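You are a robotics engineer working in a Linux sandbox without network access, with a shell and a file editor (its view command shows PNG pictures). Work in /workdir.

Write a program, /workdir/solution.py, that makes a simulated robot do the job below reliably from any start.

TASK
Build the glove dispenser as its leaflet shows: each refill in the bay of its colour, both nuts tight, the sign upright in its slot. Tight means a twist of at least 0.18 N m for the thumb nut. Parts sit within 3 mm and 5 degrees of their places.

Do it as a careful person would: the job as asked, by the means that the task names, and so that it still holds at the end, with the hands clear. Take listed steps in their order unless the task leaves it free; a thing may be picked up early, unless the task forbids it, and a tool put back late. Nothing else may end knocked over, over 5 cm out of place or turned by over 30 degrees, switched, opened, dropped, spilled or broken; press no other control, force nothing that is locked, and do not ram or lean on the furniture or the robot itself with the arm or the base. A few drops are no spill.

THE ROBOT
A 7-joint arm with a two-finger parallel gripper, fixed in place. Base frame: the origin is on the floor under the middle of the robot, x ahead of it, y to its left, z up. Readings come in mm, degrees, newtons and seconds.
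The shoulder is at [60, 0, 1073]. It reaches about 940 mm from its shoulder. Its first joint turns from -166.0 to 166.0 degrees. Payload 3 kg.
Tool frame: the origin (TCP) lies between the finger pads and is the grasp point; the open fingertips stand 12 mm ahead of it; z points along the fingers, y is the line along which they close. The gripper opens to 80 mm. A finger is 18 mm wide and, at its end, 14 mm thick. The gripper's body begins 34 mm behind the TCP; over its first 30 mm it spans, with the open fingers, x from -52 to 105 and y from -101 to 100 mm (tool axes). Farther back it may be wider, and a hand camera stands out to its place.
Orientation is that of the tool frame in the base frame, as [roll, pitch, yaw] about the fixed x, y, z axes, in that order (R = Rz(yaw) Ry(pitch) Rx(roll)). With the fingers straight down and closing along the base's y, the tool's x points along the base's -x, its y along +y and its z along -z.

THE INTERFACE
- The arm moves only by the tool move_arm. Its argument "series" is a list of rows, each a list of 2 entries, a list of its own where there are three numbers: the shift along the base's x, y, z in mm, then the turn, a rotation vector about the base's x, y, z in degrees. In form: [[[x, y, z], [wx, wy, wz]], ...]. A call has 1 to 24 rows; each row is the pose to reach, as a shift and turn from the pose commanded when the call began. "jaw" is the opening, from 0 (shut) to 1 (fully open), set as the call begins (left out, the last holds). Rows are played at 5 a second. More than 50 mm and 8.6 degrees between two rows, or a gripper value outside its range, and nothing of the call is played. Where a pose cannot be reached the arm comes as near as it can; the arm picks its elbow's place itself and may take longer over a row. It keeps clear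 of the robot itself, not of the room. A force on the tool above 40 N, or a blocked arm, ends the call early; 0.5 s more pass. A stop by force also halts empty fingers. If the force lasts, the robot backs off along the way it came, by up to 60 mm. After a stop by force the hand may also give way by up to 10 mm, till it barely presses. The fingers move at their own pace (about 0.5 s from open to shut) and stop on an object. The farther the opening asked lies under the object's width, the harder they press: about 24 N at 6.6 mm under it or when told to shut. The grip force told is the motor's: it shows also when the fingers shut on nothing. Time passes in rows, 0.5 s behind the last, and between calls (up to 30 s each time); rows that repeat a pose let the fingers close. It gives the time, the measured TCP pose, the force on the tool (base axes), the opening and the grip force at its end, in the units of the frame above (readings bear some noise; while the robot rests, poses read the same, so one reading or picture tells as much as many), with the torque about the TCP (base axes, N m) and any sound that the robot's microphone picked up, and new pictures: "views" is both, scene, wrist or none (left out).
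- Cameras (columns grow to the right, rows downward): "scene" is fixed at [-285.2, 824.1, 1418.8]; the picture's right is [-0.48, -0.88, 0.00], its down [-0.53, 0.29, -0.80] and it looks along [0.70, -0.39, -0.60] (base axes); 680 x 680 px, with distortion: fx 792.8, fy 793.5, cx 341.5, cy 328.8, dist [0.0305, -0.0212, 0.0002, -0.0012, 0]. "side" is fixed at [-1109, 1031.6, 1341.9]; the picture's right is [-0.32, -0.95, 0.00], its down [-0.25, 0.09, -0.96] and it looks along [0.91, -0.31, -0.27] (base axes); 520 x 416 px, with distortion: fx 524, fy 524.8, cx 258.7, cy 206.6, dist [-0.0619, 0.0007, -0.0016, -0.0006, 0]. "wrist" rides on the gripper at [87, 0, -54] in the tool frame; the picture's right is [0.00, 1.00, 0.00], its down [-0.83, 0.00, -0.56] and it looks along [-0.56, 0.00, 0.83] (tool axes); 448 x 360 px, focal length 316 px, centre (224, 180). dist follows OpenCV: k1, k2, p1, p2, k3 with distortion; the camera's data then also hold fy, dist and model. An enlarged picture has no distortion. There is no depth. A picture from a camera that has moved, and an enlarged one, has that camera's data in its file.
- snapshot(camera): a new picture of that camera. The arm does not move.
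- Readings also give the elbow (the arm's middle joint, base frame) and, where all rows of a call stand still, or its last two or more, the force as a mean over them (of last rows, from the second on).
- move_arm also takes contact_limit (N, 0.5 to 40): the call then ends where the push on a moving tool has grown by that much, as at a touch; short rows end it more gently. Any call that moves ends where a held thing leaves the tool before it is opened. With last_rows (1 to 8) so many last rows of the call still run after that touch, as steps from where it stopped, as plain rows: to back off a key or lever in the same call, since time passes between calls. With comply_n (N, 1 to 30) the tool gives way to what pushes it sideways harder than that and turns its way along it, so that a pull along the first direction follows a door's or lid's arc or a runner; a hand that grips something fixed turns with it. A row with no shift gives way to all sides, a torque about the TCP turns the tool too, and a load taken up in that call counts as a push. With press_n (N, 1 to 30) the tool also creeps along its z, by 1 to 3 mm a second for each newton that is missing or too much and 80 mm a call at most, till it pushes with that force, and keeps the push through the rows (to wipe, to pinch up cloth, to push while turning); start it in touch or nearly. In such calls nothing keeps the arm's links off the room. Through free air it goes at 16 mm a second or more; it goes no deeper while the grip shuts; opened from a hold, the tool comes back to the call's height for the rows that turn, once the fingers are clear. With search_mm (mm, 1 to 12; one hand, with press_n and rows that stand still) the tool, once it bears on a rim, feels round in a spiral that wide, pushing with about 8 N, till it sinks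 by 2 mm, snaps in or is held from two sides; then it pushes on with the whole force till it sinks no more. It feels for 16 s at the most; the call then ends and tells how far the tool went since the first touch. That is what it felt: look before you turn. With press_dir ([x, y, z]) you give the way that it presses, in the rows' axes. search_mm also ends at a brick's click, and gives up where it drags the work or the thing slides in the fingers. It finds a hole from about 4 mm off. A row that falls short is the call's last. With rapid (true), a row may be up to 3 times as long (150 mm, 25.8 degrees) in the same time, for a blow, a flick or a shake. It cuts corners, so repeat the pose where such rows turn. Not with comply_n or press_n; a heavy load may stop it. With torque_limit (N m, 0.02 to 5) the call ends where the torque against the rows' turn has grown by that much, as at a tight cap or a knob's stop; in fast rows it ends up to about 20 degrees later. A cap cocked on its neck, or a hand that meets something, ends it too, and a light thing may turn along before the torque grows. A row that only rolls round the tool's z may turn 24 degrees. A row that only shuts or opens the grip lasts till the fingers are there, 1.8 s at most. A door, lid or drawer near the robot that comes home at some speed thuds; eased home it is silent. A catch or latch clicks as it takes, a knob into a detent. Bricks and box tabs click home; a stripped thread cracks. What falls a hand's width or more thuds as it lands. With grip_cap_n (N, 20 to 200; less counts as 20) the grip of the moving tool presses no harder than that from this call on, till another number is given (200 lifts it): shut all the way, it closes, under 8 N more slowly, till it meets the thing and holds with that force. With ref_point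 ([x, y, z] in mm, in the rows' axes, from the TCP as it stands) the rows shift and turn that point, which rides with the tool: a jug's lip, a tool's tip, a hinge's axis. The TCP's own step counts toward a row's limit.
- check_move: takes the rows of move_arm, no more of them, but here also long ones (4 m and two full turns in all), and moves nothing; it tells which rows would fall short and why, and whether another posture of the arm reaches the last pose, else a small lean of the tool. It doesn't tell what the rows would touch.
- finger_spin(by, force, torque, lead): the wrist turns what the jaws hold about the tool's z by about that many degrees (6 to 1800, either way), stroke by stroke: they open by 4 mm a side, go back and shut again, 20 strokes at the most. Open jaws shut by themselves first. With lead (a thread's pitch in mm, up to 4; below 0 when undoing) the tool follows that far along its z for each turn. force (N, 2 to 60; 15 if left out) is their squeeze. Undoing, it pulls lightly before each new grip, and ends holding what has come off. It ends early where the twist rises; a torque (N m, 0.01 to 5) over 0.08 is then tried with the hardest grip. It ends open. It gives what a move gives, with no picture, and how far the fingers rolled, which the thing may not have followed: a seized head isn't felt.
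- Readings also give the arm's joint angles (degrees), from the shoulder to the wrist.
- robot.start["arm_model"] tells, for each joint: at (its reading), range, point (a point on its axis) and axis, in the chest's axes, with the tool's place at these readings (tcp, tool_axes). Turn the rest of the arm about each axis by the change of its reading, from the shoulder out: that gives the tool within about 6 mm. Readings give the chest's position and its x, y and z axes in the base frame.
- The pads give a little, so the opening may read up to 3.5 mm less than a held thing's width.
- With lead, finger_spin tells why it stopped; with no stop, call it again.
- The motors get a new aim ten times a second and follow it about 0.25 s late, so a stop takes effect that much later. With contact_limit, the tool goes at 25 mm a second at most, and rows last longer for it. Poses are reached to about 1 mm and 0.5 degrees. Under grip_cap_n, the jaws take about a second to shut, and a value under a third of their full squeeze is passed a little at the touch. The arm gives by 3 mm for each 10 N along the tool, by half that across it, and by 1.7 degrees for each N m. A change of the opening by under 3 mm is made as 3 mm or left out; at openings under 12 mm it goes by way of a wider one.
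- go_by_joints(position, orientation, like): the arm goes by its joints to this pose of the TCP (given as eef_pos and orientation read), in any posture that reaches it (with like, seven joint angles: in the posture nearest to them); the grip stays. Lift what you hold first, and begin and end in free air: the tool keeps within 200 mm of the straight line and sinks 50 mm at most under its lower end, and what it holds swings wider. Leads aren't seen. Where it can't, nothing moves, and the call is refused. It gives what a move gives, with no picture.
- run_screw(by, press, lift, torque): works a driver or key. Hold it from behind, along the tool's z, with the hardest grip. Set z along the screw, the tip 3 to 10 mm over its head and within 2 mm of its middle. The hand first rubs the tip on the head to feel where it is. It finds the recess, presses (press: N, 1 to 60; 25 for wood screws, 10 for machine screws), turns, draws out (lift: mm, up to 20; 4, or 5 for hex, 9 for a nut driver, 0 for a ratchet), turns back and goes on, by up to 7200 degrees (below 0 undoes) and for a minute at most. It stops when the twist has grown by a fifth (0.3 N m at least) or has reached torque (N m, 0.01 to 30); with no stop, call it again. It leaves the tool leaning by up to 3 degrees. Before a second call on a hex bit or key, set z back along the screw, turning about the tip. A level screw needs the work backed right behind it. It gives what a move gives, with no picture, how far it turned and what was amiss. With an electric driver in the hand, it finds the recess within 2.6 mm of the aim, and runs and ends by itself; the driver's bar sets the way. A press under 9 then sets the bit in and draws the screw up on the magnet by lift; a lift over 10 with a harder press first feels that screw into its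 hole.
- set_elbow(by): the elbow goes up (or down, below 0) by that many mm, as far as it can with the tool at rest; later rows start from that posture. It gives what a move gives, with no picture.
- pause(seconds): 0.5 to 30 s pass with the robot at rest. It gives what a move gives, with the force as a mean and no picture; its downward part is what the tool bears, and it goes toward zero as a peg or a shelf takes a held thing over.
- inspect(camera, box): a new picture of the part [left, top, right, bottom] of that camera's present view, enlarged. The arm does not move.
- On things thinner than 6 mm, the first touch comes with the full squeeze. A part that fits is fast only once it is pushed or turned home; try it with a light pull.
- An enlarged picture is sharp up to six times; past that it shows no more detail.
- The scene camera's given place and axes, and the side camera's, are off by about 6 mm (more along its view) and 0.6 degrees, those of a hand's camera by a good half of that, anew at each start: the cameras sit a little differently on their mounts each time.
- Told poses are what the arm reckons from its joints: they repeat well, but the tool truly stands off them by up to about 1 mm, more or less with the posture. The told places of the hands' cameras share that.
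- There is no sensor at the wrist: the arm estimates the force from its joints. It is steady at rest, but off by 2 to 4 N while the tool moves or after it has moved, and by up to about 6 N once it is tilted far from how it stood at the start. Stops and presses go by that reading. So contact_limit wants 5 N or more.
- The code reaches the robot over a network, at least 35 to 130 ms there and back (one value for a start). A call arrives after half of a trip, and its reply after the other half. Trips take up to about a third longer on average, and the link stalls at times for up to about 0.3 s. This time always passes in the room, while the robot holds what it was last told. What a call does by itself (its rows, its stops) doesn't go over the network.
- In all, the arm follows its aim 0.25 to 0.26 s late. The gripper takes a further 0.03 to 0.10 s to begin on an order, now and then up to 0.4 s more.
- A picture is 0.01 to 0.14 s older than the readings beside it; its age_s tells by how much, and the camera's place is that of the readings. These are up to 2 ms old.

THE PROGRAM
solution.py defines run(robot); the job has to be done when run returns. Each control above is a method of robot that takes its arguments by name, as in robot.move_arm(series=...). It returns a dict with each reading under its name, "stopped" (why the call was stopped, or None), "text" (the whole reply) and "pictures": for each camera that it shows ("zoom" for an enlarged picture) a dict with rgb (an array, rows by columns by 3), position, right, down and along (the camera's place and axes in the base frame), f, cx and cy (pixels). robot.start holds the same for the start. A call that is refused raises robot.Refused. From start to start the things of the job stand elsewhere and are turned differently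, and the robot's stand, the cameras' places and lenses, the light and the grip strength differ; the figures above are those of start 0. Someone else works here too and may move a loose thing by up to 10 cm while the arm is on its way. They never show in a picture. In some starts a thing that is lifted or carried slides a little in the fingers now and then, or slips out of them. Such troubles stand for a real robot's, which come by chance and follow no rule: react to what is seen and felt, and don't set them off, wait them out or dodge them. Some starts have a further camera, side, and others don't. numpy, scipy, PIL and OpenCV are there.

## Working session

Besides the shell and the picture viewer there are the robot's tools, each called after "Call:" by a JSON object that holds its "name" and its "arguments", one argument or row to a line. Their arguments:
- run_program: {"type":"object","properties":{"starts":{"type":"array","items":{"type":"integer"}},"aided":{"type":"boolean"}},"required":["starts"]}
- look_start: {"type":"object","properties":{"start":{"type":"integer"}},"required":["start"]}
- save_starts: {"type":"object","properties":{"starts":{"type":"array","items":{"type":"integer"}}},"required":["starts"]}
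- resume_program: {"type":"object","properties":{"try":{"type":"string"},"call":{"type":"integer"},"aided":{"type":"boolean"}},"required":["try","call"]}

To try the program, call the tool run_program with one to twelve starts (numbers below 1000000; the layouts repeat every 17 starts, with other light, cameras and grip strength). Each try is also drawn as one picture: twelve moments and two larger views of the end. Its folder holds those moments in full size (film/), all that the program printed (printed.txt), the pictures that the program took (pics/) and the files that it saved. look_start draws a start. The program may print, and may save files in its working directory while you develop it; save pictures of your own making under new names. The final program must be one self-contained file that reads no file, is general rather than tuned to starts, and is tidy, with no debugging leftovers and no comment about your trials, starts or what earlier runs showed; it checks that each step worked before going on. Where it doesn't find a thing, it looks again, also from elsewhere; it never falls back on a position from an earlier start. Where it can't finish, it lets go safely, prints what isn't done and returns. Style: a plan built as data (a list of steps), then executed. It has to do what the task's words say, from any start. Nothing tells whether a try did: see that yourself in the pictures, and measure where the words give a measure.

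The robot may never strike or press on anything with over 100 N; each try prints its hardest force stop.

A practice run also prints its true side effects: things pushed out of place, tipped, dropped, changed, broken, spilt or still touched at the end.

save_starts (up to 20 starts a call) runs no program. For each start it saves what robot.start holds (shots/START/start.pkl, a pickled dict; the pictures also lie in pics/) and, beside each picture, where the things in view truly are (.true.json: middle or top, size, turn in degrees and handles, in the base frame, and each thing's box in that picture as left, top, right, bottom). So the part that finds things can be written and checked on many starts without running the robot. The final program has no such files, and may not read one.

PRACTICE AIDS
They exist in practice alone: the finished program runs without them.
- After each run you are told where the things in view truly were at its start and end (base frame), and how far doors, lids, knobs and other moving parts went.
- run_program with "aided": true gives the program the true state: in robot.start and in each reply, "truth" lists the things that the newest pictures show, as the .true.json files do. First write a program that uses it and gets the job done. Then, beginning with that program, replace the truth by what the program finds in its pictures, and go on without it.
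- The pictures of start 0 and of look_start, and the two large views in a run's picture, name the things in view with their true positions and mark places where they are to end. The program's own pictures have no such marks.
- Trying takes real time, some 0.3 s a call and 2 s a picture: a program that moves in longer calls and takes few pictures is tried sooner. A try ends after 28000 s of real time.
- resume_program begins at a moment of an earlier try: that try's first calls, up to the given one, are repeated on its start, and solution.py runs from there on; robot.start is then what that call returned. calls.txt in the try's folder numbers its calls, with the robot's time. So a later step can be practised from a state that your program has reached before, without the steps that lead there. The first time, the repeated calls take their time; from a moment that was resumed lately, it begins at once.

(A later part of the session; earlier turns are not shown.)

Call:
{"name": "run_program", "arguments": {
  "starts": [23,24,25,26,27,28,29,30,31,32,33,34],
  "aided": true
}}

```text
start 23: the program ran to its end; ended at 953 s after 543 calls; force stops 0; side effects: none; picture: runs/026_start23/film.png
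truly, at the start (base frame, mm): dispenser base middle [469.0, 513.0, 774.0], turned -49.0 degrees; side cheek middle [177.0, 633.0, 760.0], turned -43.0 degrees; side cheek middle [236.0, 579.0, 760.0], turned -43.0 degrees; blue glove refill middle [265.0, 765.0, 760.0], turned -43.0 degrees; green glove refill middle [313.0, 720.0, 760.0], turned -43.0 degrees; orange glove refill middle [361.0, 675.0, 760.0], turned -43.0 degrees; keeper bar middle [635.0, 340.0, 729.0], turned 42.0 degrees; gloves sign middle [746.0, 314.0, 791.0], turned 42.0 degrees; thumb nut middle [649.0, 234.0, 731.0], turned -48.0 degrees; thumb nut middle [604.0, 194.0, 731.0], turned -48.0 degrees; refill tray middle [260.0, 663.0, 725.0], turned -43.0 degrees
truly, at the end (base frame, mm): dispenser base middle [468.0, 513.0, 774.0], turned -49.0 degrees; side cheek middle [539.0, 430.0, 768.0], turned -49.0 degrees; side cheek middle [398.0, 596.0, 768.0], turned 130.0 degrees; blue glove refill middle [430.0, 559.0, 768.0], turned -49.0 degrees; green glove refill middle [468.0, 513.0, 768.0], turned -49.0 degrees; orange glove refill middle [507.0, 468.0, 768.0], turned -49.0 degrees; keeper bar middle [502.0, 542.0, 810.0], turned 131.0 degrees; gloves sign middle [524.0, 562.0, 799.0], turned 131.0 degrees; thumb nut middle [573.0, 459.0, 822.0], turned -91.0 degrees; thumb nut middle [430.0, 625.0, 822.0], turned -180.0 degrees; refill tray middle [260.0, 663.0, 725.0], turned -43.0 degrees
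truly, parts that move: upper organiser drawer slides from 0 (shut) to 145 (open) mm: 0 at the start, 0 to 0 on the way, 0 at the end; lower organiser drawer slides from 0 (shut) to 145 (open) mm: 0 at the start, 0 to 0 on the way, 0 at the end

start 24: the program ran to its end; ended at 1001 s after 566 calls; force stops 0; side effects: none; picture: runs/026_start24/film.png
truly, at the start (base frame, mm): dispenser base middle [522.0, 491.0, 774.0], turned 40.0 degrees; side cheek middle [239.0, 629.0, 760.0], turned -44.0 degrees; side cheek middle [297.0, 573.0, 760.0], turned -44.0 degrees; blue glove refill middle [329.0, 759.0, 760.0], turned -44.0 degrees; green glove refill middle [376.0, 713.0, 760.0], turned -44.0 degrees; orange glove refill middle [424.0, 667.0, 760.0], turned -44.0 degrees; keeper bar middle [658.0, 315.0, 729.0], turned 59.0 degrees; gloves sign middle [771.0, 322.0, 791.0], turned 59.0 degrees; thumb nut middle [701.0, 218.0, 731.0], turned -31.0 degrees; thumb nut middle [670.0, 166.0, 731.0], turned -31.0 degrees
truly, at the end (base frame, mm): dispenser base middle [519.0, 491.0, 774.0], turned 42.0 degrees; side cheek middle [438.0, 419.0, 768.0], turned 42.0 degrees; side cheek middle [602.0, 563.0, 768.0], turned 41.0 degrees; blue glove refill middle [474.0, 451.0, 768.0], turned 42.0 degrees; green glove refill middle [519.0, 491.0, 768.0], turned 42.0 degrees; orange glove refill middle [564.0, 531.0, 768.0], turned 42.0 degrees; keeper bar middle [490.0, 524.0, 810.0], turned 41.0 degrees; gloves sign middle [470.0, 547.0, 799.0], turned 42.0 degrees; thumb nut middle [572.0, 596.0, 822.0], turned 126.0 degrees; thumb nut middle [408.0, 452.0, 822.0], turned -61.0 degrees
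truly, parts that move: upper organiser drawer slides from 0 (shut) to 145 (open) mm: 0 at the start, 0 to 0 on the way, 0 at the end; lower organiser drawer slides from 0 (shut) to 145 (open) mm: 0 at the start, 0 to 0 on the way, 0 at the end

start 25: the program ran to its end; ended at 1001 s after 574 calls; force stops 0; side effects: none; picture: runs/026_start25/film.png
truly, at the start (base frame, mm): dispenser base middle [476.0, 438.0, 774.0], turned 29.0 degrees; side cheek middle [282.0, 650.0, 760.0], turned -47.0 degrees; side cheek middle [337.0, 591.0, 760.0], turned -47.0 degrees; blue glove refill middle [378.0, 776.0, 760.0], turned -47.0 degrees; green glove refill middle [423.0, 728.0, 760.0], turned -47.0 degrees; orange glove refill middle [468.0, 680.0, 760.0], turned -47.0 degrees; keeper bar middle [652.0, 264.0, 729.0], turned 41.0 degrees; gloves sign middle [762.0, 237.0, 791.0], turned 41.0 degrees; thumb nut middle [665.0, 158.0, 731.0], turned -49.0 degrees; thumb nut middle [620.0, 119.0, 731.0], turned -49.0 degrees; dispenser fittings tray middle [684.0, 228.0, 729.0], turned -49.0 degrees
truly, at the end (base frame, mm): dispenser base middle [475.0, 436.0, 774.0], turned 30.0 degrees; side cheek middle [570.0, 490.0, 768.0], turned 30.0 degrees; side cheek middle [381.0, 382.0, 768.0], turned 30.0 degrees; blue glove refill middle [423.0, 406.0, 768.0], turned 30.0 degrees; green glove refill middle [475.0, 436.0, 768.0], turned 30.0 degrees; orange glove refill middle [527.0, 466.0, 768.0], turned 30.0 degrees; keeper bar middle [453.0, 474.0, 810.0], turned -150.0 degrees; gloves sign middle [438.0, 501.0, 799.0], turned 30.0 degrees; thumb nut middle [547.0, 528.0, 822.0], turned -80.0 degrees; thumb nut middle [358.0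, 420.0, 822.0], turned -47.0 degrees; dispenser fittings tray middle [684.0, 228.0, 729.0], turned -49.0 degrees
truly, parts that move: upper organiser drawer slides from 0 (shut) to 145 (open) mm: 0 at the start, 0 to 0 on the way, 0 at the end; lower organiser drawer slides from 0 (shut) to 145 (open) mm: 0 at the start, 0 to 0 on the way, 0 at the end

start 26: the program ran to its end; ended at 994 s after 569 calls; force stops 1, the hardest at 67 N; side effects: none; picture: runs/026_start26/film.png
truly, at the start (base frame, mm): dispenser base middle [338.0, 371.0, 774.0], turned 73.0 degrees; side cheek middle [91.0, 542.0, 760.0], turned -46.0 degrees; side cheek middle [147.0, 484.0, 760.0], turned -46.0 degrees; blue glove refill middle [185.0, 669.0, 760.0], turned -46.0 degrees; green glove refill middle [231.0, 622.0, 760.0], turned -46.0 degrees; orange glove refill middle [277.0, 575.0, 760.0], turned -46.0 degrees; keeper bar middle [515.0, 208.0, 729.0], turned 40.0 degrees; gloves sign middle [625.0, 178.0, 791.0], turned 40.0 degrees; thumb nut middle [526.0, 102.0, 731.0], turned -50.0 degrees; thumb nut middle [480.0, 63.0, 731.0], turned -50.0 degrees; refill tray middle [175.0, 567.0, 725.0], turned -46.0 degrees
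truly, at the end (base frame, mm): dispenser base middle [328.0, 361.0, 774.0], turned 71.0 degrees; side cheek middle [292.0, 258.0, 768.0], turned -110.0 degrees; side cheek middle [364.0, 464.0, 768.0], turned -109.0 degrees; blue glove refill middle [309.0, 304.0, 768.0], turned -109.0 degrees; green glove refill middle [328.0, 361.0, 768.0], turned -109.0 degrees; orange glove refill middle [349.0, 418.0, 768.0], turned -109.0 degrees; keeper bar middle [287.0, 375.0, 810.0], turned 71.0 degrees; gloves sign middle [258.0, 386.0, 799.0], turned 71.0 degrees; thumb nut middle [322.0, 478.0, 822.0], turned -160.0 degrees; thumb nut middle [251.0, 272.0, 822.0], turned -59.0 degrees; refill tray middle [175.0, 567.0, 725.0], turned -46.0 degrees
truly, parts that move: upper organiser drawer slides from 0 (shut) to 145 (open) mm: 0 at the start, 0 to 0 on the way, 0 at the end; lower organiser drawer slides from 0 (shut) to 145 (open) mm: 0 at the start, 0 to 0 on the way, 0 at the end

start 27: the program ran to its end; ended at 978 s after 575 calls; force stops 0; side effects: none; picture: runs/026_start27/film.png
truly, at the start (base frame, mm): dispenser base middle [382.0, 492.0, 774.0], turned -157.0 degrees; side cheek middle [96.0, 637.0, 760.0], turned -47.0 degrees; side cheek middle [150.0, 578.0, 760.0], turned -47.0 degrees; blue glove refill middle [192.0, 762.0, 760.0], turned -47.0 degrees; green glove refill middle [237.0, 714.0, 760.0], turned -47.0 degrees; orange glove refill middle [282.0, 665.0, 760.0], turned -47.0 degrees; keeper bar middle [527.0, 295.0, 729.0], turned 28.0 degrees; gloves sign middle [628.0, 242.0, 791.0], turned 28.0 degrees; thumb nut middle [515.0, 189.0, 731.0], turned -62.0 degrees; thumb nut middle [462.0,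 161.0, 731.0], turned -62.0 degrees; refill tray middle [180.0, 660.0, 725.0], turned -47.0 degrees
truly, at the end (base frame, mm): dispenser base middle [383.0, 490.0, 774.0], turned -156.0 degrees; side cheek middle [283.0, 447.0, 768.0], turned 24.0 degrees; side cheek middle [483.0, 535.0, 768.0], turned 24.0 degrees; blue glove refill middle [438.0, 515.0, 768.0], turned 24.0 degrees; green glove refill middle [383.0, 491.0, 768.0], turned 24.0 degrees; orange glove refill middle [328.0, 466.0, 768.0], turned 24.0 degrees; keeper bar middle [401.0, 450.0, 810.0], turned -156.0 degrees; gloves sign middle [414.0, 422.0, 799.0], turned -156.0 degrees; thumb nut middle [301.0, 406.0, 822.0], turned 43.0 degrees; thumb nut middle [500.0, 494.0, 822.0], turned 72.0 degrees; refill tray middle [180.0, 660.0, 725.0], turned -47.0 degrees
truly, parts that move: upper organiser drawer slides from 0 (shut) to 145 (open) mm: 0 at the start, 0 to 0 on the way, 0 at the end; lower organiser drawer slides from 0 (shut) to 145 (open) mm: 0 at the start, 0 to 0 on the way, 0 at the end

start 28: the program ran to its end; ended at 919 s after 544 calls; force stops 0; side effects: none; picture: runs/026_start28/film.png
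truly, at the start (base frame, mm): dispenser base middle [318.0, 563.0, 774.0], turned -48.0 degrees; side cheek middle [6.0, 664.0, 760.0], turned -48.0 degrees; side cheek middle [59.0, 605.0, 760.0], turned -48.0 degrees; blue glove refill middle [104.0, 788.0, 760.0], turned -48.0 degrees; green glove refill middle [149.0, 739.0, 760.0], turned -48.0 degrees; orange glove refill middle [193.0, 690.0, 760.0], turned -48.0 degrees; keeper bar middle [479.0, 406.0, 729.0], turned 38.0 degrees; gloves sign middle [588.0, 374.0, 791.0], turned 38.0 degrees; thumb nut middle [487.0, 300.0, 731.0], turned -52.0 degrees; thumb nut middle [440.0, 263.0, 731.0], turned -52.0 degrees; dispenser fittings tray middle [509.0, 369.0, 729.0], turned -52.0 degrees
truly, at the end (base frame, mm): dispenser base middle [317.0, 562.0, 774.0], turned -47.0 degrees; side cheek middle [243.0, 642.0, 768.0], turned 133.0 degrees; side cheek middle [391.0, 482.0, 768.0], turned 132.0 degrees; blue glove refill middle [277.0, 606.0, 768.0], turned 133.0 degrees; green glove refill middle [317.0, 562.0, 768.0], turned 133.0 degrees; orange glove refill middle [358.0, 518.0, 768.0], turned 133.0 degrees; keeper bar middle [350.0, 592.0, 810.0], turned 133.0 degrees; gloves sign middle [371.0, 613.0, 800.0], turned 133.0 degrees; thumb nut middle [423.0, 512.0, 822.0], turned -95.0 degrees; thumb nut middle [275.0, 672.0, 822.0], turned 167.0 degrees; dispenser fittings tray middle [510.0, 368.0, 729.0], turned -52.0 degrees
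truly, parts that move: upper organiser drawer slides from 0 (shut) to 145 (open) mm: 0 at the start, 0 to 0 on the way, 0 at the end; lower organiser drawer slides from 0 (shut) to 145 (open) mm: 0 at the start, 0 to 0 on the way, 0 at the end

start 29: the program ran to its end; ended at 1091 s after 669 calls; force stops 0; side effects: none; picture: runs/026_start29/film.png
truly, at the start (base frame, mm): dispenser base middle [297.0, 553.0, 774.0], turned -155.0 degrees; side cheek middle [16.0, 692.0, 760.0], turned -47.0 degrees; side cheek middle [71.0, 634.0, 760.0], turned -47.0 degrees; blue glove refill middle [111.0, 818.0, 760.0], turned -47.0 degrees; green glove refill middle [157.0, 770.0, 760.0], turned -47.0 degrees; orange glove refill middle [202.0, 722.0, 760.0], turned -47.0 degrees; keeper bar middle [423.0, 342.0, 729.0], turned 51.0 degrees; gloves sign middle [536.0, 334.0, 791.0], turned 51.0 degrees; thumb nut middle [454.0, 240.0, 731.0], turned -39.0 degrees; thumb nut middle [416.0, 193.0, 731.0], turned -39.0 degrees
truly, at the end (base frame, mm): dispenser base middle [298.0, 552.0, 774.0], turned -155.0 degrees; side cheek middle [398.0, 598.0, 768.0], turned 24.0 degrees; side cheek middle [199.0, 507.0, 768.0], turned 25.0 degrees; blue glove refill middle [353.0, 577.0, 768.0], turned -155.0 degrees; green glove refill middle [299.0, 551.0, 768.0], turned 25.0 degrees; orange glove refill middle [245.0, 527.0, 768.0], turned 25.0 degrees; keeper bar middle [317.0, 512.0, 810.0], turned -155.0 degrees; gloves sign middle [330.0, 484.0, 799.0], turned -155.0 degrees; thumb nut middle [218.0, 466.0, 822.0], turned 40.0 degrees; thumb nut middle [416.0, 557.0, 822.0], turned 62.0 degrees
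truly, parts that move: upper organiser drawer slides from 0 (shut) to 145 (open) mm: 0 at the start, 0 to 0 on the way, 0 at the end; lower organiser drawer slides from 0 (shut) to 145 (open) mm: 0 at the start, 0 to 0 on the way, 0 at the end

start 30: the program ran to its end; ended at 981 s after 591 calls; force stops 0; side effects: none; picture: runs/026_start30/film.png
truly, at the start (base frame, mm): dispenser base middle [442.0, 470.0, 774.0], turned -49.0 degrees; side cheek middle [209.0, 657.0, 760.0], turned -41.0 degrees; side cheek middle [270.0, 605.0, 760.0], turned -41.0 degrees; blue glove refill middle [291.0, 792.0, 760.0], turned -41.0 degrees; green glove refill middle [341.0, 749.0, 760.0], turned -41.0 degrees; orange glove refill middle [391.0, 706.0, 760.0], turned -41.0 degrees; keeper bar middle [621.0, 326.0, 729.0], turned 48.0 degrees; gloves sign middle [733.0, 313.0, 791.0], turned 48.0 degrees; thumb nut middle [647.0, 223.0, 731.0], turned -42.0 degrees; thumb nut middle [607.0, 178.0, 731.0], turned -42.0 degrees; dispenser fittings tray middle [657.0, 294.0, 729.0], turned -42.0 degrees
truly, at the end (base frame, mm): dispenser base middle [441.0, 471.0, 774.0], turned -50.0 degrees; side cheek middle [512.0, 388.0, 768.0], turned -50.0 degrees; side cheek middle [371.0, 555.0, 768.0], turned 130.0 degrees; blue glove refill middle [403.0, 517.0, 768.0], turned -50.0 degrees; green glove refill middle [441.0, 471.0, 768.0], turned 130.0 degrees; orange glove refill middle [481.0, 424.0, 768.0], turned -50.0 degrees; keeper bar middle [476.0, 499.0, 810.0], turned 130.0 degrees; gloves sign middle [499.0, 518.0, 799.0], turned 130.0 degrees; thumb nut middle [545.0, 416.0, 822.0], turned -106.0 degrees; thumb nut middle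 [405.0, 583.0, 822.0], turned 169.0 degrees; dispenser fittings tray middle [648.0, 302.0, 729.0], turned -41.0 degrees
truly, parts that move: upper organiser drawer slides from 0 (shut) to 145 (open) mm: 0 at the start, 0 to 0 on the way, 0 at the end; lower organiser drawer slides from 0 (shut) to 145 (open) mm: 0 at the start, 0 to 0 on the way, 0 at the end

start 31: the program ran to its end; ended at 925 s after 559 calls; force stops 0; side effects: none; picture: runs/026_start31/film.png
truly, at the start (base frame, mm): dispenser base middle [421.0, 531.0, 774.0], turned -39.0 degrees; side cheek middle [127.0, 660.0, 760.0], turned -45.0 degrees; side cheek middle [183.0, 604.0, 760.0], turned -45.0 degrees; blue glove refill middle [219.0, 789.0, 760.0], turned -45.0 degrees; green glove refill middle [265.0, 742.0, 760.0], turned -45.0 degrees; orange glove refill middle [312.0, 695.0, 760.0], turned -45.0 degrees; keeper bar middle [571.0, 348.0, 729.0], turned 52.0 degrees; gloves sign middle [684.0, 342.0, 791.0], turned 52.0 degrees; thumb nut middle [603.0, 247.0, 731.0], turned -38.0 degrees; thumb nut middle [567.0, 199.0, 731.0], turned -38.0 degrees
truly, at the end (base frame, mm): dispenser base middle [419.0, 532.0, 774.0], turned -39.0 degrees; side cheek middle [335.0, 601.0, 768.0], turned 140.0 degrees; side cheek middle [504.0, 463.0, 768.0], turned -39.0 degrees; blue glove refill middle [373.0, 570.0, 768.0], turned -39.0 degrees; green glove refill middle [420.0, 532.0, 768.0], turned -39.0 degrees; orange glove refill middle [466.0, 494.0, 768.0], turned 141.0 degrees; keeper bar middle [448.0, 566.0, 810.0], turned 141.0 degrees; gloves sign middle [467.0, 590.0, 799.0], turned 141.0 degrees; thumb nut middle [532.0, 497.0, 822.0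], turned -90.0 degrees; thumb nut middle [362.0, 635.0, 822.0], turned -70.0 degrees
truly, parts that move: upper organiser drawer slides from 0 (shut) to 145 (open) mm: 0 at the start, 0 to 0 on the way, 0 at the end; lower organiser drawer slides from 0 (shut) to 145 (open) mm: 0 at the start, 0 to 0 on the way, 0 at the end

start 32: the program ran to its end; ended at 943 s after 544 calls; force stops 0; side effects: none; picture: runs/026_start32/film.png
truly, at the start (base frame, mm): dispenser base middle [498.0, 463.0, 774.0], turned 24.0 degrees; side cheek middle [198.0, 562.0, 760.0], turned -44.0 degrees; side cheek middle [255.0, 507.0, 760.0], turned -44.0 degrees; blue glove refill middle [288.0, 693.0, 760.0], turned -44.0 degrees; green glove refill middle [335.0, 647.0, 760.0], turned -44.0 degrees; orange glove refill middle [383.0, 601.0, 760.0], turned -44.0 degrees; keeper bar middle [604.0, 257.0, 729.0], turned 55.0 degrees; gloves sign middle [718.0, 258.0, 791.0], turned 55.0 degrees; thumb nut middle [642.0, 158.0, 731.0], turned -35.0 degrees; thumb nut middle [608.0, 109.0, 731.0], turned -35.0 degrees; dispenser fittings tray middle [644.0, 230.0, 729.0], turned -35.0 degrees
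truly, at the end (base frame, mm): dispenser base middle [496.0, 462.0, 774.0], turned 25.0 degrees; side cheek middle [596.0, 507.0, 768.0], turned 25.0 degrees; side cheek middle [398.0, 416.0, 768.0], turned 24.0 degrees; blue glove refill middle [442.0, 437.0, 768.0], turned 25.0 degrees; green glove refill middle [497.0, 462.0, 768.0], turned 25.0 degrees; orange glove refill middle [551.0, 487.0, 768.0], turned 25.0 degrees; keeper bar middle [479.0, 502.0, 810.0], turned -155.0 degrees; gloves sign middle [466.0, 530.0, 799.0], turned 24.0 degrees; thumb nut middle [577.0, 547.0, 822.0], turned 52.0 degrees; thumb nut middle [379.0, 457.0, 822.0], turned -19.0 degrees; dispenser fittings tray middle [643.0, 230.0, 729.0], turned -35.0 degrees
truly, parts that move: upper organiser drawer slides from 0 (shut) to 145 (open) mm: 0 at the start, 0 to 0 on the way, 0 at the end; lower organiser drawer slides from 0 (shut) to 145 (open) mm: 0 at the start, 0 to 0 on the way, 0 at the end

start 33: the program ran to its end; ended at 972 s after 644 calls; force stops 0; side effects: none; picture: runs/026_start33/film.png
truly, at the start (base frame, mm): dispenser base middle [553.0, 375.0, 774.0], turned -48.0 degrees; side cheek middle [330.0, 586.0, 760.0], turned -47.0 degrees; side cheek middle [384.0, 527.0, 760.0], turned -47.0 degrees; blue glove refill middle [427.0, 711.0, 760.0], turned -47.0 degrees; green glove refill middle [471.0, 662.0, 760.0], turned -47.0 degrees; orange glove refill middle [516.0, 614.0, 760.0], turned -47.0 degrees; keeper bar middle [775.0, 248.0, 729.0], turned 27.0 degrees; gloves sign middle [875.0, 194.0, 791.0], turned 27.0 degrees; thumb nut middle [762.0, 143.0, 731.0], turned -63.0 degrees; thumb nut middle [708.0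, 115.0, 731.0], turned -63.0 degrees; refill tray middle [414.0, 610.0, 725.0], turned -47.0 degrees
truly, at the end (base frame, mm): dispenser base middle [553.0, 375.0, 774.0], turned -48.0 degrees; side cheek middle [554.0, 361.0, 752.0], turned -99.0 degrees; side cheek middle [480.0, 456.0, 768.0], turned 133.0 degrees; blue glove refill middle [427.0, 711.0, 760.0], turned -47.0 degrees; green glove refill middle [471.0, 662.0, 760.0], turned -47.0 degrees; orange glove refill middle [516.0, 614.0, 760.0], turned -47.0 degrees; keeper bar middle [775.0, 248.0, 729.0], turned 27.0 degrees; gloves sign middle [875.0, 194.0, 791.0], turned 27.0 degrees; thumb nut middle [762.0, 143.0, 731.0], turned -63.0 degrees; thumb nut middle [708.0, 115.0, 731.0], turned -63.0 degrees; refill tray middle [414.0, 610.0, 725.0], turned -47.0 degrees
truly, parts that move: upper organiser drawer slides from 0 (shut) to 145 (open) mm: 0 at the start, 0 to 0 on the way, 0 at the end; lower organiser drawer slides from 0 (shut) to 145 (open) mm: 0 at the start, 0 to 0 on the way, 0 at the end

start 34: the program ran to its end; ended at 937 s after 549 calls; force stops 1, the hardest at 40 N; side effects: none; picture: runs/026_start34/film.png
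truly, at the start (base frame, mm): dispenser base middle [435.0, 480.0, 774.0], turned -47.0 degrees; side cheek middle [195.0, 643.0, 760.0], turned -41.0 degrees; side cheek middle [255.0, 591.0, 760.0], turned -41.0 degrees; blue glove refill middle [277.0, 778.0, 760.0], turned -41.0 degrees; green glove refill middle [327.0, 735.0, 760.0], turned -41.0 degrees; orange glove refill middle [377.0, 692.0, 760.0], turned -41.0 degrees; keeper bar middle [622.0, 352.0, 729.0], turned 37.0 degrees; gloves sign middle [730.0, 316.0, 791.0], turned 37.0 degrees; thumb nut middle [626.0, 245.0, 731.0], turned -53.0 degrees; thumb nut middle [578.0, 209.0, 731.0], turned -53.0 degrees
truly, at the end (base frame, mm): dispenser base middle [433.0, 479.0, 774.0], turned -47.0 degrees; side cheek middle [506.0, 398.0, 768.0], turned -47.0 degrees; side cheek middle [359.0, 559.0, 768.0], turned 132.0 degrees; blue glove refill middle [393.0, 523.0, 768.0], turned -47.0 degrees; green glove refill middle [434.0, 479.0, 768.0], turned -47.0 degrees; orange glove refill middle [474.0, 435.0, 768.0], turned -48.0 degrees; keeper bar middle [466.0, 509.0, 810.0], turned 133.0 degrees; gloves sign middle [487.0, 530.0, 799.0], turned 133.0 degrees; thumb nut middle [539.0, 428.0, 822.0], turned -104.0 degrees; thumb nut middle [392.0, 589.0, 822.0], turned 173.0 degrees
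truly, parts that move: upper organiser drawer slides from 0 (shut) to 145 (open) mm: 0 at the start, 0 to 0 on the way, 0 at the end; lower organiser drawer slides from 0 (shut) to 145 (open) mm: 0 at the start, 0 to 0 on the way, 0 at the end
```

```bash
cd /workdir; cat > dev/ov.sh <<'E'
#!/bin/bash
for d in /workdir/runs/$1_start*; do echo "== $(basename $d): $(grep -v '^\s*$' $d/printed.txt | sed 's/  */ /g' | grep -E '^!|^> (feel|straighten|put_back|give|follow_base|make_room|shove)|Could|built|Error|CONFIRM None|passed its limit.*$' | grep -v TEXT | sed 's/^ #\([0-9]*\) .*passed its limit.*/STOP#\1/; s/Trouble //; s/; the commanded.*//' | cut -c1-90 | uniq -c | sed 's/^ *1 //; s/^ *//' | head -${2:-14} | tr '\n' '|')"; done
E
chmod +x dev/ov.sh; dev/ov.sh 026; for s in 23 24 25 26 27 28 29 30 31 32 34; do echo -n "$s: "; awk '/^> steady/{f=1} /^> check_all/{f=0} f' runs/026_start$s/printed.txt | grep "SEAT" | sed 's/  */ /g' | tr '\n' ' '; echo; done
```

```text
== 026_start23: 2 > straighten|The dispenser is built.|
== 026_start24: ! insert: stopped in row 2: the held thing left the tool|! line_up: stopped in row 3: the held thing left the tool|> straighten|3 > feel_round|The dispenser is built.|
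== 026_start25: The dispenser is built.|
== 026_start26: STOP#362|! follow_nut: BaseMoved the thumb nut is not where it was|> follow_base|The dispenser is built.|
== 026_start27: > straighten|! surround: the green refill is not where it was|The dispenser is built.|
== 026_start28: The dispenser is built.|
== 026_start29: > straighten|> feel_round|> straighten|! line_up: stopped in row 5: the held thing left the tool|! line_up: stopped in row 4: the held thing left the tool|! take: stopped in row 5: the held thing left the tool|The dispenser is built.|
== 026_start30: ! surround: the fingers met something on their way round the thumb nut|The dispenser is built.|
== 026_start31: > straighten|The dispenser is built.|
== 026_start32: ! line_up: stopped in row 4: the held thing left the tool|The dispenser is built.|
== 026_start33: ! line_up: stopped in row 9: the held thing left the tool|4 ! survey: nowhere to be seen: cheek|3 ! survey: the arm fell short|> give_up|Could not fit the right cheek: the arm fell short.|
== 026_start34: STOP#273|> feel_round|The dispenser is built.|
23:  SEAT sign [ 0.19 0.02 0.5 -0.12 -0.14 -0.1 ] 
24:  SEAT sign [-0.06 -0.05 -0.16 -0.14 -0.11 -0.06] 
25:  SEAT sign [ 0.52 -0.36 -0.08 -0.01 -0.21 0.16] 
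26:  SEAT sign [ 0.25 -0.42 -0.28 0.01 0.18 -0.02] 
27:  SEAT sign [ 0.53 0.39 0.51 0.17 0.58 -0.18] 
28:  SEAT sign [-0.09 0.77 -0.03 -0.19 -0.1 -0.1 ] 
29:  SEAT sign [ 0.1 0.04 0.18 0.05 0.31 -0.07] 
30:  SEAT sign [-0.11 -0.71 0.31 0.01 -0.21 0.05] 
31:  SEAT sign [ 0.12 -0.48 0.21 -0.2 -0.17 -0.14] 
32:  SEAT sign [ 0.52 -0.17 -0.48 -0.05 -0.02 -0.06] 
34:  SEAT sign [ 0.04 0.21 0.94 -0.27 -0.19 0.13] 
```

```bash
cd /workdir && for s in 24 29 32 33; do echo "=== $s"; grep -v '^\s*$' runs/026_start$s/printed.txt | sed 's/  */ /g' | grep -v "TEXT\|^ FIT\|^ GRASP" | grep -B7 -A3 "^ #.*left the tool" | cut -c1-150 | grep -v "^!\|^> recover"; done
```

```text
=== 24
 #138 t188 pause {'seconds': 0.5} -> [485.7, 443.2, 952.5] F[-0.7, 1.2, -2.5] g39.7/31.2 q7 -79.3 ez 1338 
 TRUE blue glove refill [471.0, 459.0, 791.0] 40.0 1
 #141 t190 move_a 5 [[-7.4, 7.2, -129.3], [0.0, 0.6, 0.3]] -> [478.7, 450.1, 822.3] F[-0.6, -1.0, 0.4] g39.7/30.6 q7 -74.8 ez 1281 
 #142 t191 pause {'seconds': 0.5} -> [478.2, 450.5, 822.8] F[-1.3, -0.5, 0.4] g39.7/30.4 q7 -74.8 ez 1282 
 #143 t192 pause {'seconds': 0.5} -> [478.2, 450.5, 822.8] F[-1.2, -0.5, 0.5] g39.7/30.9 q7 -74.8 ez 1282 
> insert
 TRUE blue glove refill [475.0, 453.0, 773.0] 40.0 6
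 #146 t195 move_a 2 [[5.9, -7.3, -2.6], [-0.1, 0.1, -0.1]] -> [486.9, 445.1, 826.7] F[-0.3, -1.4, 1.2] g0.0/22.9 q7 -75.6 ez 1283 stopped in row 2: th
 #147 t196 pause {'seconds': 0.5} -> [487.1, 445.2, 827.0] F[-0.1, -1.3, 1.3] g0.0/22.0 q7 -75.6 ez 1283 
--
 TRUE green glove refill [376.0, 713.0, 921.0] -44.0 0
 #196 t262 move_a 6 [[0.0, 0.0, 136.2], [0.0, 0.0, 0.0]] -> [367.8, 704.6, 952.8] F[1.5, -0.7, -0.2] g39.7/31.2 q7 26.7 ez 1213 
 TRUE green glove refill [524.0, 490.0, 921.0] 40.0 0
 #197 t265 move_a 13 [[163.6, -223.1, -0.4], [0.1, 0.1, 84.3]] -> [531.0, 481.4, 952.5] F[1.8, 0.3, -0.8] g39.7/30.8 q7 -72.2 ez 1300 
 #198 t266 pause {'seconds': 0.5} -> [530.8, 481.6, 952.3] F[1.9, 0.4, -0.6] g39.7/31.0 q7 -72.1 ez 1300 
 #199 t267 pause {'seconds': 0.5} -> [530.8, 481.6, 952.4] F[1.9, 0.5, -0.7] g39.7/31.0 q7 -72.1 ez 1300 
 TRUE green glove refill [522.0, 491.0, 768.0] 40.0 0
 #202 t269 move_a 5 [[-11.9, 13.7, -129.2], [0.3, 0.3, -0.1]] -> [522.4, 491.4, 860.5] F[0.5, -1.8, -0.1] g0.0/23.4 q7 -68.4 ez 1263 stopped in row 3:
 #203 t270 pause {'seconds': 0.5} -> [522.5, 491.3, 860.5] F[0.8, -1.8, -0.3] g0.0/23.6 q7 -68.4 ez 1263 
=== 29
 #162 t221 move_a 2 [[0.0, 0.0, 0.0], [-0.0, 0.3, 0.1]] -> [109.1, 816.3, 815.9] F[-1.2, -0.6, -0.6] g51.6/0.0 q7 -113.2 ez 1111 
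 #163 t222 move_a 5 [[-0.0, -0.0, -22.8], [0.0, 0.0, 0.0]] {'contact_limit': 7} -> [108.9, 816.9, 793.5] F[0.0, -0.5, 0.3] g51.6/0.0 q7 -113.4 ez 1095
 #164 t224 move_a 2 [[0.0, 0.0, 0.0], [0.0, 0.0, 0.0]] {'jaw': 0.0} -> [108.9, 816.9, 793.5] F[-0.2, -0.1, 0.3] g39.4/45.0 q7 -113.3 ez 1095 
 TRUE blue glove refill [112.0, 818.0, 785.0] -47.0 0
 #165 t225 move_a 5 [[0.0, 0.0, 25.0], [0.0, 0.0, 0.0]] -> [109.7, 816.8, 818.4] F[0.2, 0.9, -0.5] g39.4/45.4 q7 -113.5 ez 1112 
> line_up
 TRUE blue glove refill [110.0, 820.0, 760.0] -48.0 0
 #166 t227 move_a 6 [[0.0, 0.0, 133.1], [0.0, 0.0, 0.0]] -> [108.1, 815.9, 927.2] F[0.4, 0.3, -0.2] g0.0/34.9 q7 -115.5 ez 1164 stopped in row 5: the 
 #167 t228 pause {'seconds': 0.5} -> [108.3, 816.0, 927.3] F[0.5, 0.0, 0.0] g0.0/34.6 q7 -115.4 ez 1164 
--
 #251 t339 pause {'seconds': 0.5} -> [154.4, 768.6, 814.1] F[-1.1, -0.7, -1.0] g51.6/0.0 q7 -125.7 ez 1131 
 #253 t340 move_a 2 [[0.0, 0.0, 0.0], [-0.0, -0.1, 0.1]] -> [154.8, 768.5, 814.0] F[-0.8, -1.1, -0.7] g51.6/0.1 q7 -125.9 ez 1131 
 #254 t341 move_a 5 [[-0.0, -0.0, -23.8], [0.0, 0.0, 0.0]] {'contact_limit': 7} -> [154.4, 768.7, 790.4] F[0.1, 0.0, -0.9] g51.6/0.1 q7 -126.1 ez 1117
 #255 t342 move_a 2 [[0.0, 0.0, 0.0], [0.0, 0.0, 0.0]] {'jaw': 0.0} -> [154.5, 768.7, 790.6] F[0.1, -0.5, -0.6] g40.1/45.0 q7 -126.0 ez 1117 
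 TRUE green glove refill [157.0, 770.0, 785.0] -47.0 0
 #256 t344 move_a 5 [[0.0, 0.0, 25.0], [0.0, 0.0, 0.0]] -> [154.9, 769.3, 815.6] F[0.1, -0.1, -1.6] g40.1/44.9 q7 -126.1 ez 1132 
> line_up
 #257 t345 move_a 6 [[0.0, 0.0, 136.2], [0.0, 0.0, 0.0]] -> [154.8, 768.7, 913.0] F[-0.5, -0.1, -1.0] g0.0/35.2 q7 -126.3 ez 1175 stopped in row 4: th
 #258 t346 pause {'seconds': 0.5} -> [154.8, 768.8, 913.2] F[-0.9, 0.2, -1.3] g0.0/35.0 q7 -126.3 ez 1175 
--
 #283 t381 move_a 2 [[0.0, 0.0, 0.0], [0.1, -0.2, 0.0]] -> [153.5, 767.1, 814.5] F[-0.5, 0.2, -0.8] g51.6/0.0 q7 46.1 ez 1153 
 #284 t382 move_a 2 [[0.0, 0.0, 0.0], [-0.1, 0.1, 0.0]] -> [153.4, 767.0, 814.4] F[-0.6, 0.2, -0.8] g51.6/0.0 q7 46.1 ez 1153 
 #285 t383 move_a 2 [[0.0, 0.0, 0.0], [-0.1, 0.1, 0.0]] -> [153.3, 767.2, 814.4] F[-0.6, 0.6, -0.6] g51.6/0.1 q7 45.9 ez 1151 
 #286 t384 move_a 2 [[0.0, 0.0, 0.0], [0.2, 0.1, 0.0]] -> [153.4, 767.2, 814.4] F[-0.6, 0.4, -0.9] g51.6/0.0 q7 45.9 ez 1151 
 #287 t385 move_a 2 [[0.4, 0.5, 0.0], [0.0, 0.0, 0.0]] -> [153.9, 768.1, 814.7] F[-0.8, 0.1, 0.2] g51.6/0.1 q7 45.7 ez 1152 
 #288 t387 move_a 5 [[-0.0, -0.0, -24.4], [0.0, 0.0, 0.0]] {'contact_limit': 7} -> [154.1, 768.2, 790.2] F[-1.3, -0.1, -0.5] g51.6/0.1 q7 45.7 ez 1136
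 #289 t388 move_a 2 [[0.0, 0.0, 0.0], [0.0, 0.0, 0.0]] {'jaw': 0.0} -> [154.1, 768.1, 790.0] F[-1.1, -0.2, -1.0] g40.1/44.8 q7 45.7 ez 1136 
 #290 t390 move_a 5 [[0.0, 0.0, 25.0], [0.0, 0.0, 0.0]] -> [153.9, 767.7, 815.5] F[-0.4, 0.3, -1.1] g0.0/33.4 q7 45.7 ez 1152 stopped in row 5: the he
 #291 t391 pause {'seconds': 0.5} -> [153.9, 767.7, 815.5] F[-0.3, 0.2, -0.8] g0.0/33.4 q7 45.7 ez 1152 
=== 32
 TRUE marker pen [1006.0, 200.0, 729.0] -42.0 0
 #261 t341 move_a 4 [[-0.0, -0.0, -15.8], [0.0, 0.0, 0.0]] {'contact_limit': 7} -> [577.0, 217.2, 737.7] F[-0.6, -2.6, 1.1] g41.8/0.0 q7 -22.4 ez 1272
 #262 t342 move_a 2 [[0.0, 0.0, 0.0], [0.0, 0.0, 0.0]] {'jaw': 0.0} -> [577.0, 217.4, 737.4] F[-0.6, -2.9, 1.3] g23.8/42.0 q7 -22.3 ez 1271 
 TRUE keeper bar [604.0, 257.0, 754.0] 55.0 0
 #263 t344 move_a 5 [[0.0, 0.0, 25.0], [0.0, 0.0, 0.0]] -> [576.9, 217.0, 762.1] F[-0.1, -1.5, -2.1] g23.8/42.1 q7 -23.0 ez 1287 
> line_up
 TRUE keeper bar [597.0, 256.0, 729.0] 55.0 0
 #264 t345 move_a 6 [[0.0, 0.0, 136.7], [0.0, 0.0, 0.0]] -> [576.5, 217.7, 848.5] F[-1.4, -1.5, 1.8] g0.0/31.6 q7 -25.9 ez 1333 stopped in row 4: the 
 #265 t346 pause {'seconds': 0.5} -> [576.5, 217.5, 848.4] F[0.6, 1.2, 2.0] g0.0/31.8 q7 -25.9 ez 1333 
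=== 33
 #117 t175 move_a 2 [[0.0, 0.0, 0.0], [0.0, 0.0, 0.0]] {'jaw': 0.0} -> [328.4, 587.5, 786.7] F[-0.8, 0.4, -1.0] g18.0/32.6 q7 21.7 ez 1265 
 TRUE side cheek [329.0, 587.0, 785.0] -48.0 0
 #118 t177 move_a 5 [[0.0, 0.0, 25.0], [0.0, 0.0, 0.0]] -> [328.3, 587.5, 811.4] F[-0.9, -0.8, -3.3] g18.0/32.6 q7 21.9 ez 1279 
> line_up
 TRUE side cheek [328.0, 588.0, 920.0] -48.0 0
 #119 t179 move_a 6 [[0.0, 0.0, 134.6], [0.0, 0.0, 0.0]] -> [328.4, 587.6, 946.6] F[1.1, 0.1, -3.7] g18.0/32.3 q7 23.3 ez 1335 
 TRUE side cheek [554.0, 361.0, 752.0] -99.0 90
 #120 t181 move_a 12 [[298.0, -291.9, 0.0], [0.1, -0.1, -0.0]] -> [561.3, 359.7, 946.4] F[-0.2, 1.4, -0.7] g0.0/24.1 q7 -13.4 ez 1349 stopped in row 9
 #121 t182 pause {'seconds': 0.5} -> [561.6, 359.3, 946.3] F[0.9, 0.8, -1.3] g0.0/24.9 q7 -13.3 ez 1349 
```

View /workdir/runs/026_start33/film.png

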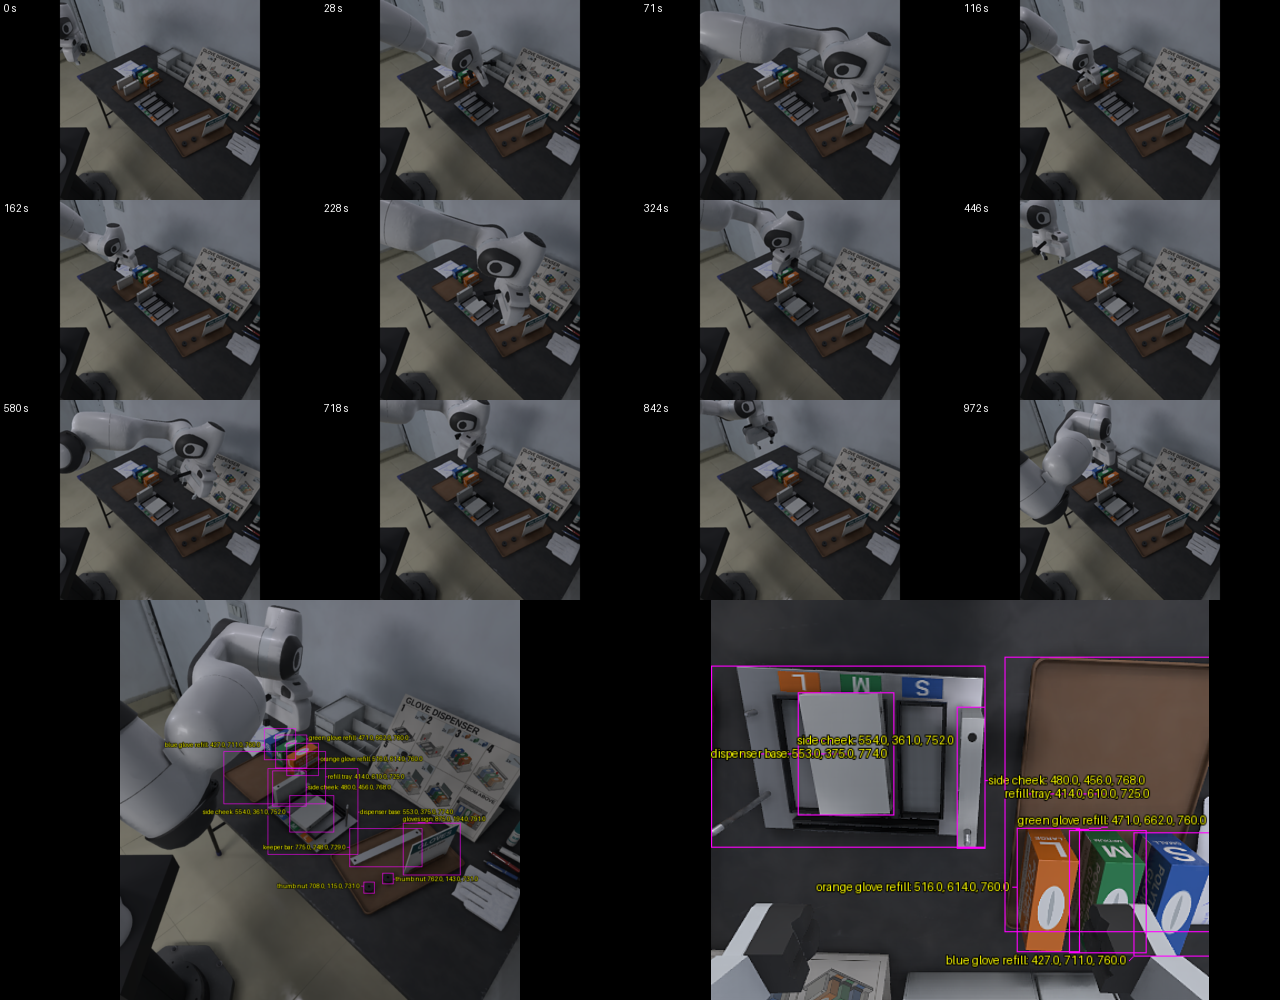

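```bash
cd /workdir && c() { grep -v '^\s*$' runs/026_start$1/printed.txt | sed 's/  */ /g'; }; c 26 | grep -B16 -A8 "^ #362 " | cut -c1-215 | grep -v "GRASP\|refine"; echo =====; c 30 | grep -B10 -A8 "^! surround: Trouble the fingers" | cut -c1-190 | grep -v TEXT
```

```text
 #355 t572 move_a 2 [[0.0, 0.0, 0.0], [0.0, 0.0, 0.0]] {'jaw': 0.47} -> [261.8, 278.6, 830.9] F[-0.1, 0.3, -0.7] g38.7/0.0 q7 98.4 ez 1389 
 #356 t575 move_a 10 [[0.0, 0.0, 0.0], [0.1, 1.1, 129.4]] -> [261.8, 279.2, 831.5] F[0.8, 0.5, -0.1] g38.7/0.2 q7 -31.2 ez 1390 
> follow_nut thumb nut
 #357 t576 pause {'seconds': 0.5} -> [261.9, 279.1, 831.5] F[0.5, 0.5, 0.0] g38.7/0.0 q7 -31.1 ez 1390 
 #358 t577 pause {'seconds': 0.5} -> [261.8, 279.1, 831.5] F[0.8, 0.4, -0.1] g38.7/0.0 q7 -31.1 ez 1390 
 FIT72 see_loose x1 sup 0.88 col 1.00 seen 1.00 moved [-0.5 0.87 0.57 -0.09 -0.01 -0. ] at [260.22 278.52 822.3 ] yaw 72.89 pics [359, 360]
 #361 t579 move_a 2 [[0.0, 0.0, 0.3], [0.6, -0.1, -0.0]] -> [261.8, 279.1, 831.6] F[0.4, 0.5, 0.2] g38.7/0.1 q7 -31.9 ez 1390 
 HEIGHT follow_nut 0.6343262020026259
 TRUE dispenser base [329.0, 360.0, 774.0] 71.0 0
 TRUE side cheek [292.0, 258.0, 768.0] -110.0 0
 TRUE side cheek [365.0, 463.0, 768.0] -109.0 0
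 TRUE blue glove refill [309.0, 303.0, 768.0] -109.0 0
 TRUE green glove refill [329.0, 361.0, 768.0] -109.0 0
 TRUE orange glove refill [349.0, 417.0, 768.0] -109.0 0
 TRUE keeper bar [287.0, 375.0, 810.0] 71.0 0
 TRUE thumb nut [251.0, 272.0, 822.0] -58.0 0
 #362 t602 finger {'by': 516, 'force': 60, 'torque': 0.35, 'lead': 1.0} -> [250.5, 272.7, 829.8] F[-1.3, 0.5, 2.7] g25.2/25.0 q7 119.1 ez 1387 the force on the tool passed its limit at 67 N (the readings are from af
 TEXT wrist_torque: [-0.22, 0.15, 0.17] | stops so far: 1, the hardest at 67 N | stopped: the force on the tool passed its limit at 67 N (the readings are from after the stop); the commanded pose is now the measured
 #363 t603 move_a 2 [[0.0, 0.0, 0.0], [0.0, 0.0, 0.0]] {'jaw': 0.47} -> [250.5, 272.6, 829.8] F[-0.3, 1.0, 0.5] g38.1/0.1 q7 119.1 ez 1387 
 #364 t606 move_a 12 [[0.0, 0.0, 0.0], [-0.1, 0.5, 150.1]] -> [250.5, 272.7, 829.5] F[-0.3, 0.3, -0.4] g38.1/0.1 q7 -19.1 ez 1390 
> follow_nut thumb nut
 #365 t607 pause {'seconds': 0.5} -> [250.6, 272.6, 829.5] F[-0.2, 0.3, -0.3] g38.1/0.1 q7 -19.0 ez 1390 
 FIT73 see_loose x9 sup 0.36 col 0.51 seen 0.97 moved [ 4.87 3.5 -2.11 0.06 0.33 -0. ] at [258.31 284.19 818.35] yaw 72.89 pics [366, 367]
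! follow_nut: BaseMoved the thumb nut is not where it was
> recover
=====
 #398 t610 pause {'seconds': 0.5} -> [645.3, 222.0, 800.6] F[2.0, 0.4, 1.3] g79.8/0.0 q7 -68.7 ez 1279 
 FIT74 see_loose x9 sup 0.85 col 1.00 seen 1.00 moved [ 0.87 0.1 -0.22 -0.21 0.18 0. ] at [645.93 222.32 731.06] yaw -0.00 pics [399, 400]
 GRASP thumb nut cost 1.75 gap 44.0 grip [-0. 0. 9.5] pitch 0 posture [166.5 -69.23] [168.42 70.45]
 #401 t612 move_a 4 [[0.6, 0.3, -42.0], [-0.1, 0.4, 0.1]] {'jaw': 0.55} -> [645.4, 223.1, 758.5] F[0.4, 0.5, 1.9] g43.8/0.0 q7 -68.3 ez 1254 
 #402 t613 pause {'seconds': 0.5} -> [645.5, 223.1, 758.7] F[0.3, 0.5, 1.9] g43.8/0.0 q7 -68.3 ez 1254 
 FIT75 see_loose x7 sup 0.85 col 1.00 seen 1.00 moved [ 0.13 0.06 -0.05 -0.03 0.13 -0. ] at [646.06 222.38 731.01] yaw -0.00 pics [403, 404]
 #405 t614 move_a 2 [[0.3, -0.4, -0.0], [0.0, 0.0, 0.0]] -> [646.0, 222.3, 758.7] F[0.5, -0.6, 1.3] g43.8/0.1 q7 -68.2 ez 1253 
 TRUE gloves sign [729.0, 317.0, 791.0] 48.0 6
 #406 t616 move_a 4 [[-0.0, -0.0, -18.2], [0.0, 0.0, 0.0]] {'contact_limit': 7} -> [646.5, 222.1, 748.9] F[3.0, 0.1, 2.4] g43.8/0.2 q7 -68.3 ez 1248 stopped in row 4: the force on the tool c
! surround: Trouble the fingers met something on their way round the thumb nut
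> recover
 #407 t617 pause {'seconds': 0.5} -> [646.3, 222.2, 749.2] F[2.6, -0.2, 1.4] g43.8/0.0 q7 -68.4 ez 1247 
 #408 t618 pause {'seconds': 0.5} -> [646.2, 222.2, 749.1] F[2.6, -0.2, 1.4] g43.8/0.0 q7 -68.4 ez 1247 
 #409 t622 move_a 18 [[0.0, 0.0, 141.7], [0.0, 0.0, 0.0]] -> [645.8, 222.2, 890.5] F[0.7, -0.9, 1.7] g43.8/0.0 q7 -68.4 ez 1319 
> fit right thumb nut
> survey
 #410 t625 move_a 11 [[-60.4, -22.2, 130.3], [-12.3, 8.3, -69.1]] {'jaw': 1.0} -> [585.7, 200.0, 1021.1] F[-1.0, -0.3, 1.7] g79.8/0.1 q7 -0.8 ez 1362 
 #411 t626 pause {'seconds': 0.5} -> [585.8, 200.0, 1020.8] F[-1.1, -0.3, 1.6] g79.8/0.0 q7 -0.9 ez 1361 
```

```bash
cd /workdir && c() { grep -v '^\s*$' runs/026_start$1/printed.txt | sed 's/  */ /g'; }; c 33 | grep -B5 -A3 -m2 "^! survey: Trouble the arm" | cut -c1-420; echo ====; c 27 | grep -B4 -A4 "not where it was" | cut -c1-200 | grep -v "^ #"; c 34 | grep -B2 "^ #273" | cut -c1-160
```

```text
> fit right cheek
> survey
 #624 t944 move_a 11 [[94.8, -41.5, -42.4], [-0.1, 0.4, 68.3]] {'jaw': 1.0} -> [509.1, 321.6, 1019.9] F[-1.0, 1.3, -0.1] g79.8/0.1 q7 25.0 ez 1308 
 #625 t946 pause {'seconds': 0.5} -> [509.1, 321.5, 1019.9] F[-0.8, 1.3, -0.2] g79.8/0.0 q7 25.1 ez 1308 
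 #627 t951 move_a 10 [[-126.8, 304.6, -8.2], [4.8, -4.3, 27.2]] {'jaw': 1.0} -> [466.9, 424.9, 1017.4] F[-2.3, 1.7, 0.0] g79.8/0.3 q7 36.1 ez 1221 
! survey: Trouble the arm fell short
> recover
 #628 t952 pause {'seconds': 0.5} -> [466.8, 424.8, 1017.6] F[-2.4, 1.5, 0.3] g79.8/0.0 q7 36.1 ez 1221 
 #629 t952 move_a 1 [[0.0, 0.0, 5.0], [0.0, 0.0, 0.0]] -> [466.6, 424.5, 1022.6] F[-0.3, 1.1, -1.7] g79.8/0.0 q7 35.9 ez 1223 
--
> survey
 #630 t954 move_a 4 [[42.6, -103.6, -2.4], [-1.3, 1.4, -9.3]] {'jaw': 1.0} -> [509.2, 320.7, 1020.1] F[-1.5, 2.7, -1.2] g79.8/0.0 q7 36.3 ez 1229 
 #631 t955 pause {'seconds': 0.5} -> [509.2, 320.9, 1020.2] F[-1.5, 2.0, -1.4] g79.8/0.0 q7 36.6 ez 1229 
 #632 t956 pause {'seconds': 0.5} -> [509.2, 320.9, 1020.2] F[-1.6, 2.0, -1.4] g79.8/0.0 q7 36.6 ez 1229 
 #634 t960 move_a 10 [[-126.9, 305.2, -8.5], [4.5, -3.9, 27.3]] {'jaw': 1.0} -> [465.3, 425.9, 1017.2] F[-0.3, 0.2, 0.3] g79.8/0.0 q7 35.9 ez 1226 
! survey: Trouble the arm fell short
> recover
 #635 t961 pause {'seconds': 0.5} -> [465.6, 425.4, 1017.1] F[-0.9, 0.7, -0.3] g79.8/0.0 q7 35.9 ez 1226 
 #636 t962 pause {'seconds': 0.5} -> [465.6, 425.4, 1017.2] F[-0.9, 0.8, -0.2] g79.8/0.0 q7 35.9 ez 1226 
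====
 TRUE green glove refill [169.0, 738.0, 760.0] -49.0 0
 FIT35 see_loose x9 sup 0.18 col 0.07 seen 1.00 moved [ 3.35 1.4 0.05 -0. 0.09 0.69] at [235.11 713.54 758.54] yaw 133.89 pics [214]
! surround: Trouble the green refill is not where it was
> recover
> fit green refill
 #271 t340 move_a 2 [[0.0, 0.0, 1.3], [0.0, 0.0, 0.0]] -> [475.3, 436.3, 798.6] F[-1.3, -0.4, 2.6] g39.6/38.8 q7 7.5 ez 1291 
 #272 t341 move_a 2 [[0.0, 0.0, 0.0], [0.0, 0.0, 0.0]] {'jaw': 0.48} -> [475.5, 436.1, 798.7] F[-2.0, -0.2, 2.6] g39.6/20.8 q7 7.6 ez 1291 
 #273 t342 move_a 2 [[0.0, 0.0, 0.0], [0.0, 0.0, 0.0]] {'jaw': 0.55} -> [475.6, 436.1, 798.9] F[-0.1, 1.1, 0.0] g49.6/0.2 q7 6.9 ez 1291 stopped in row 1: the f
```

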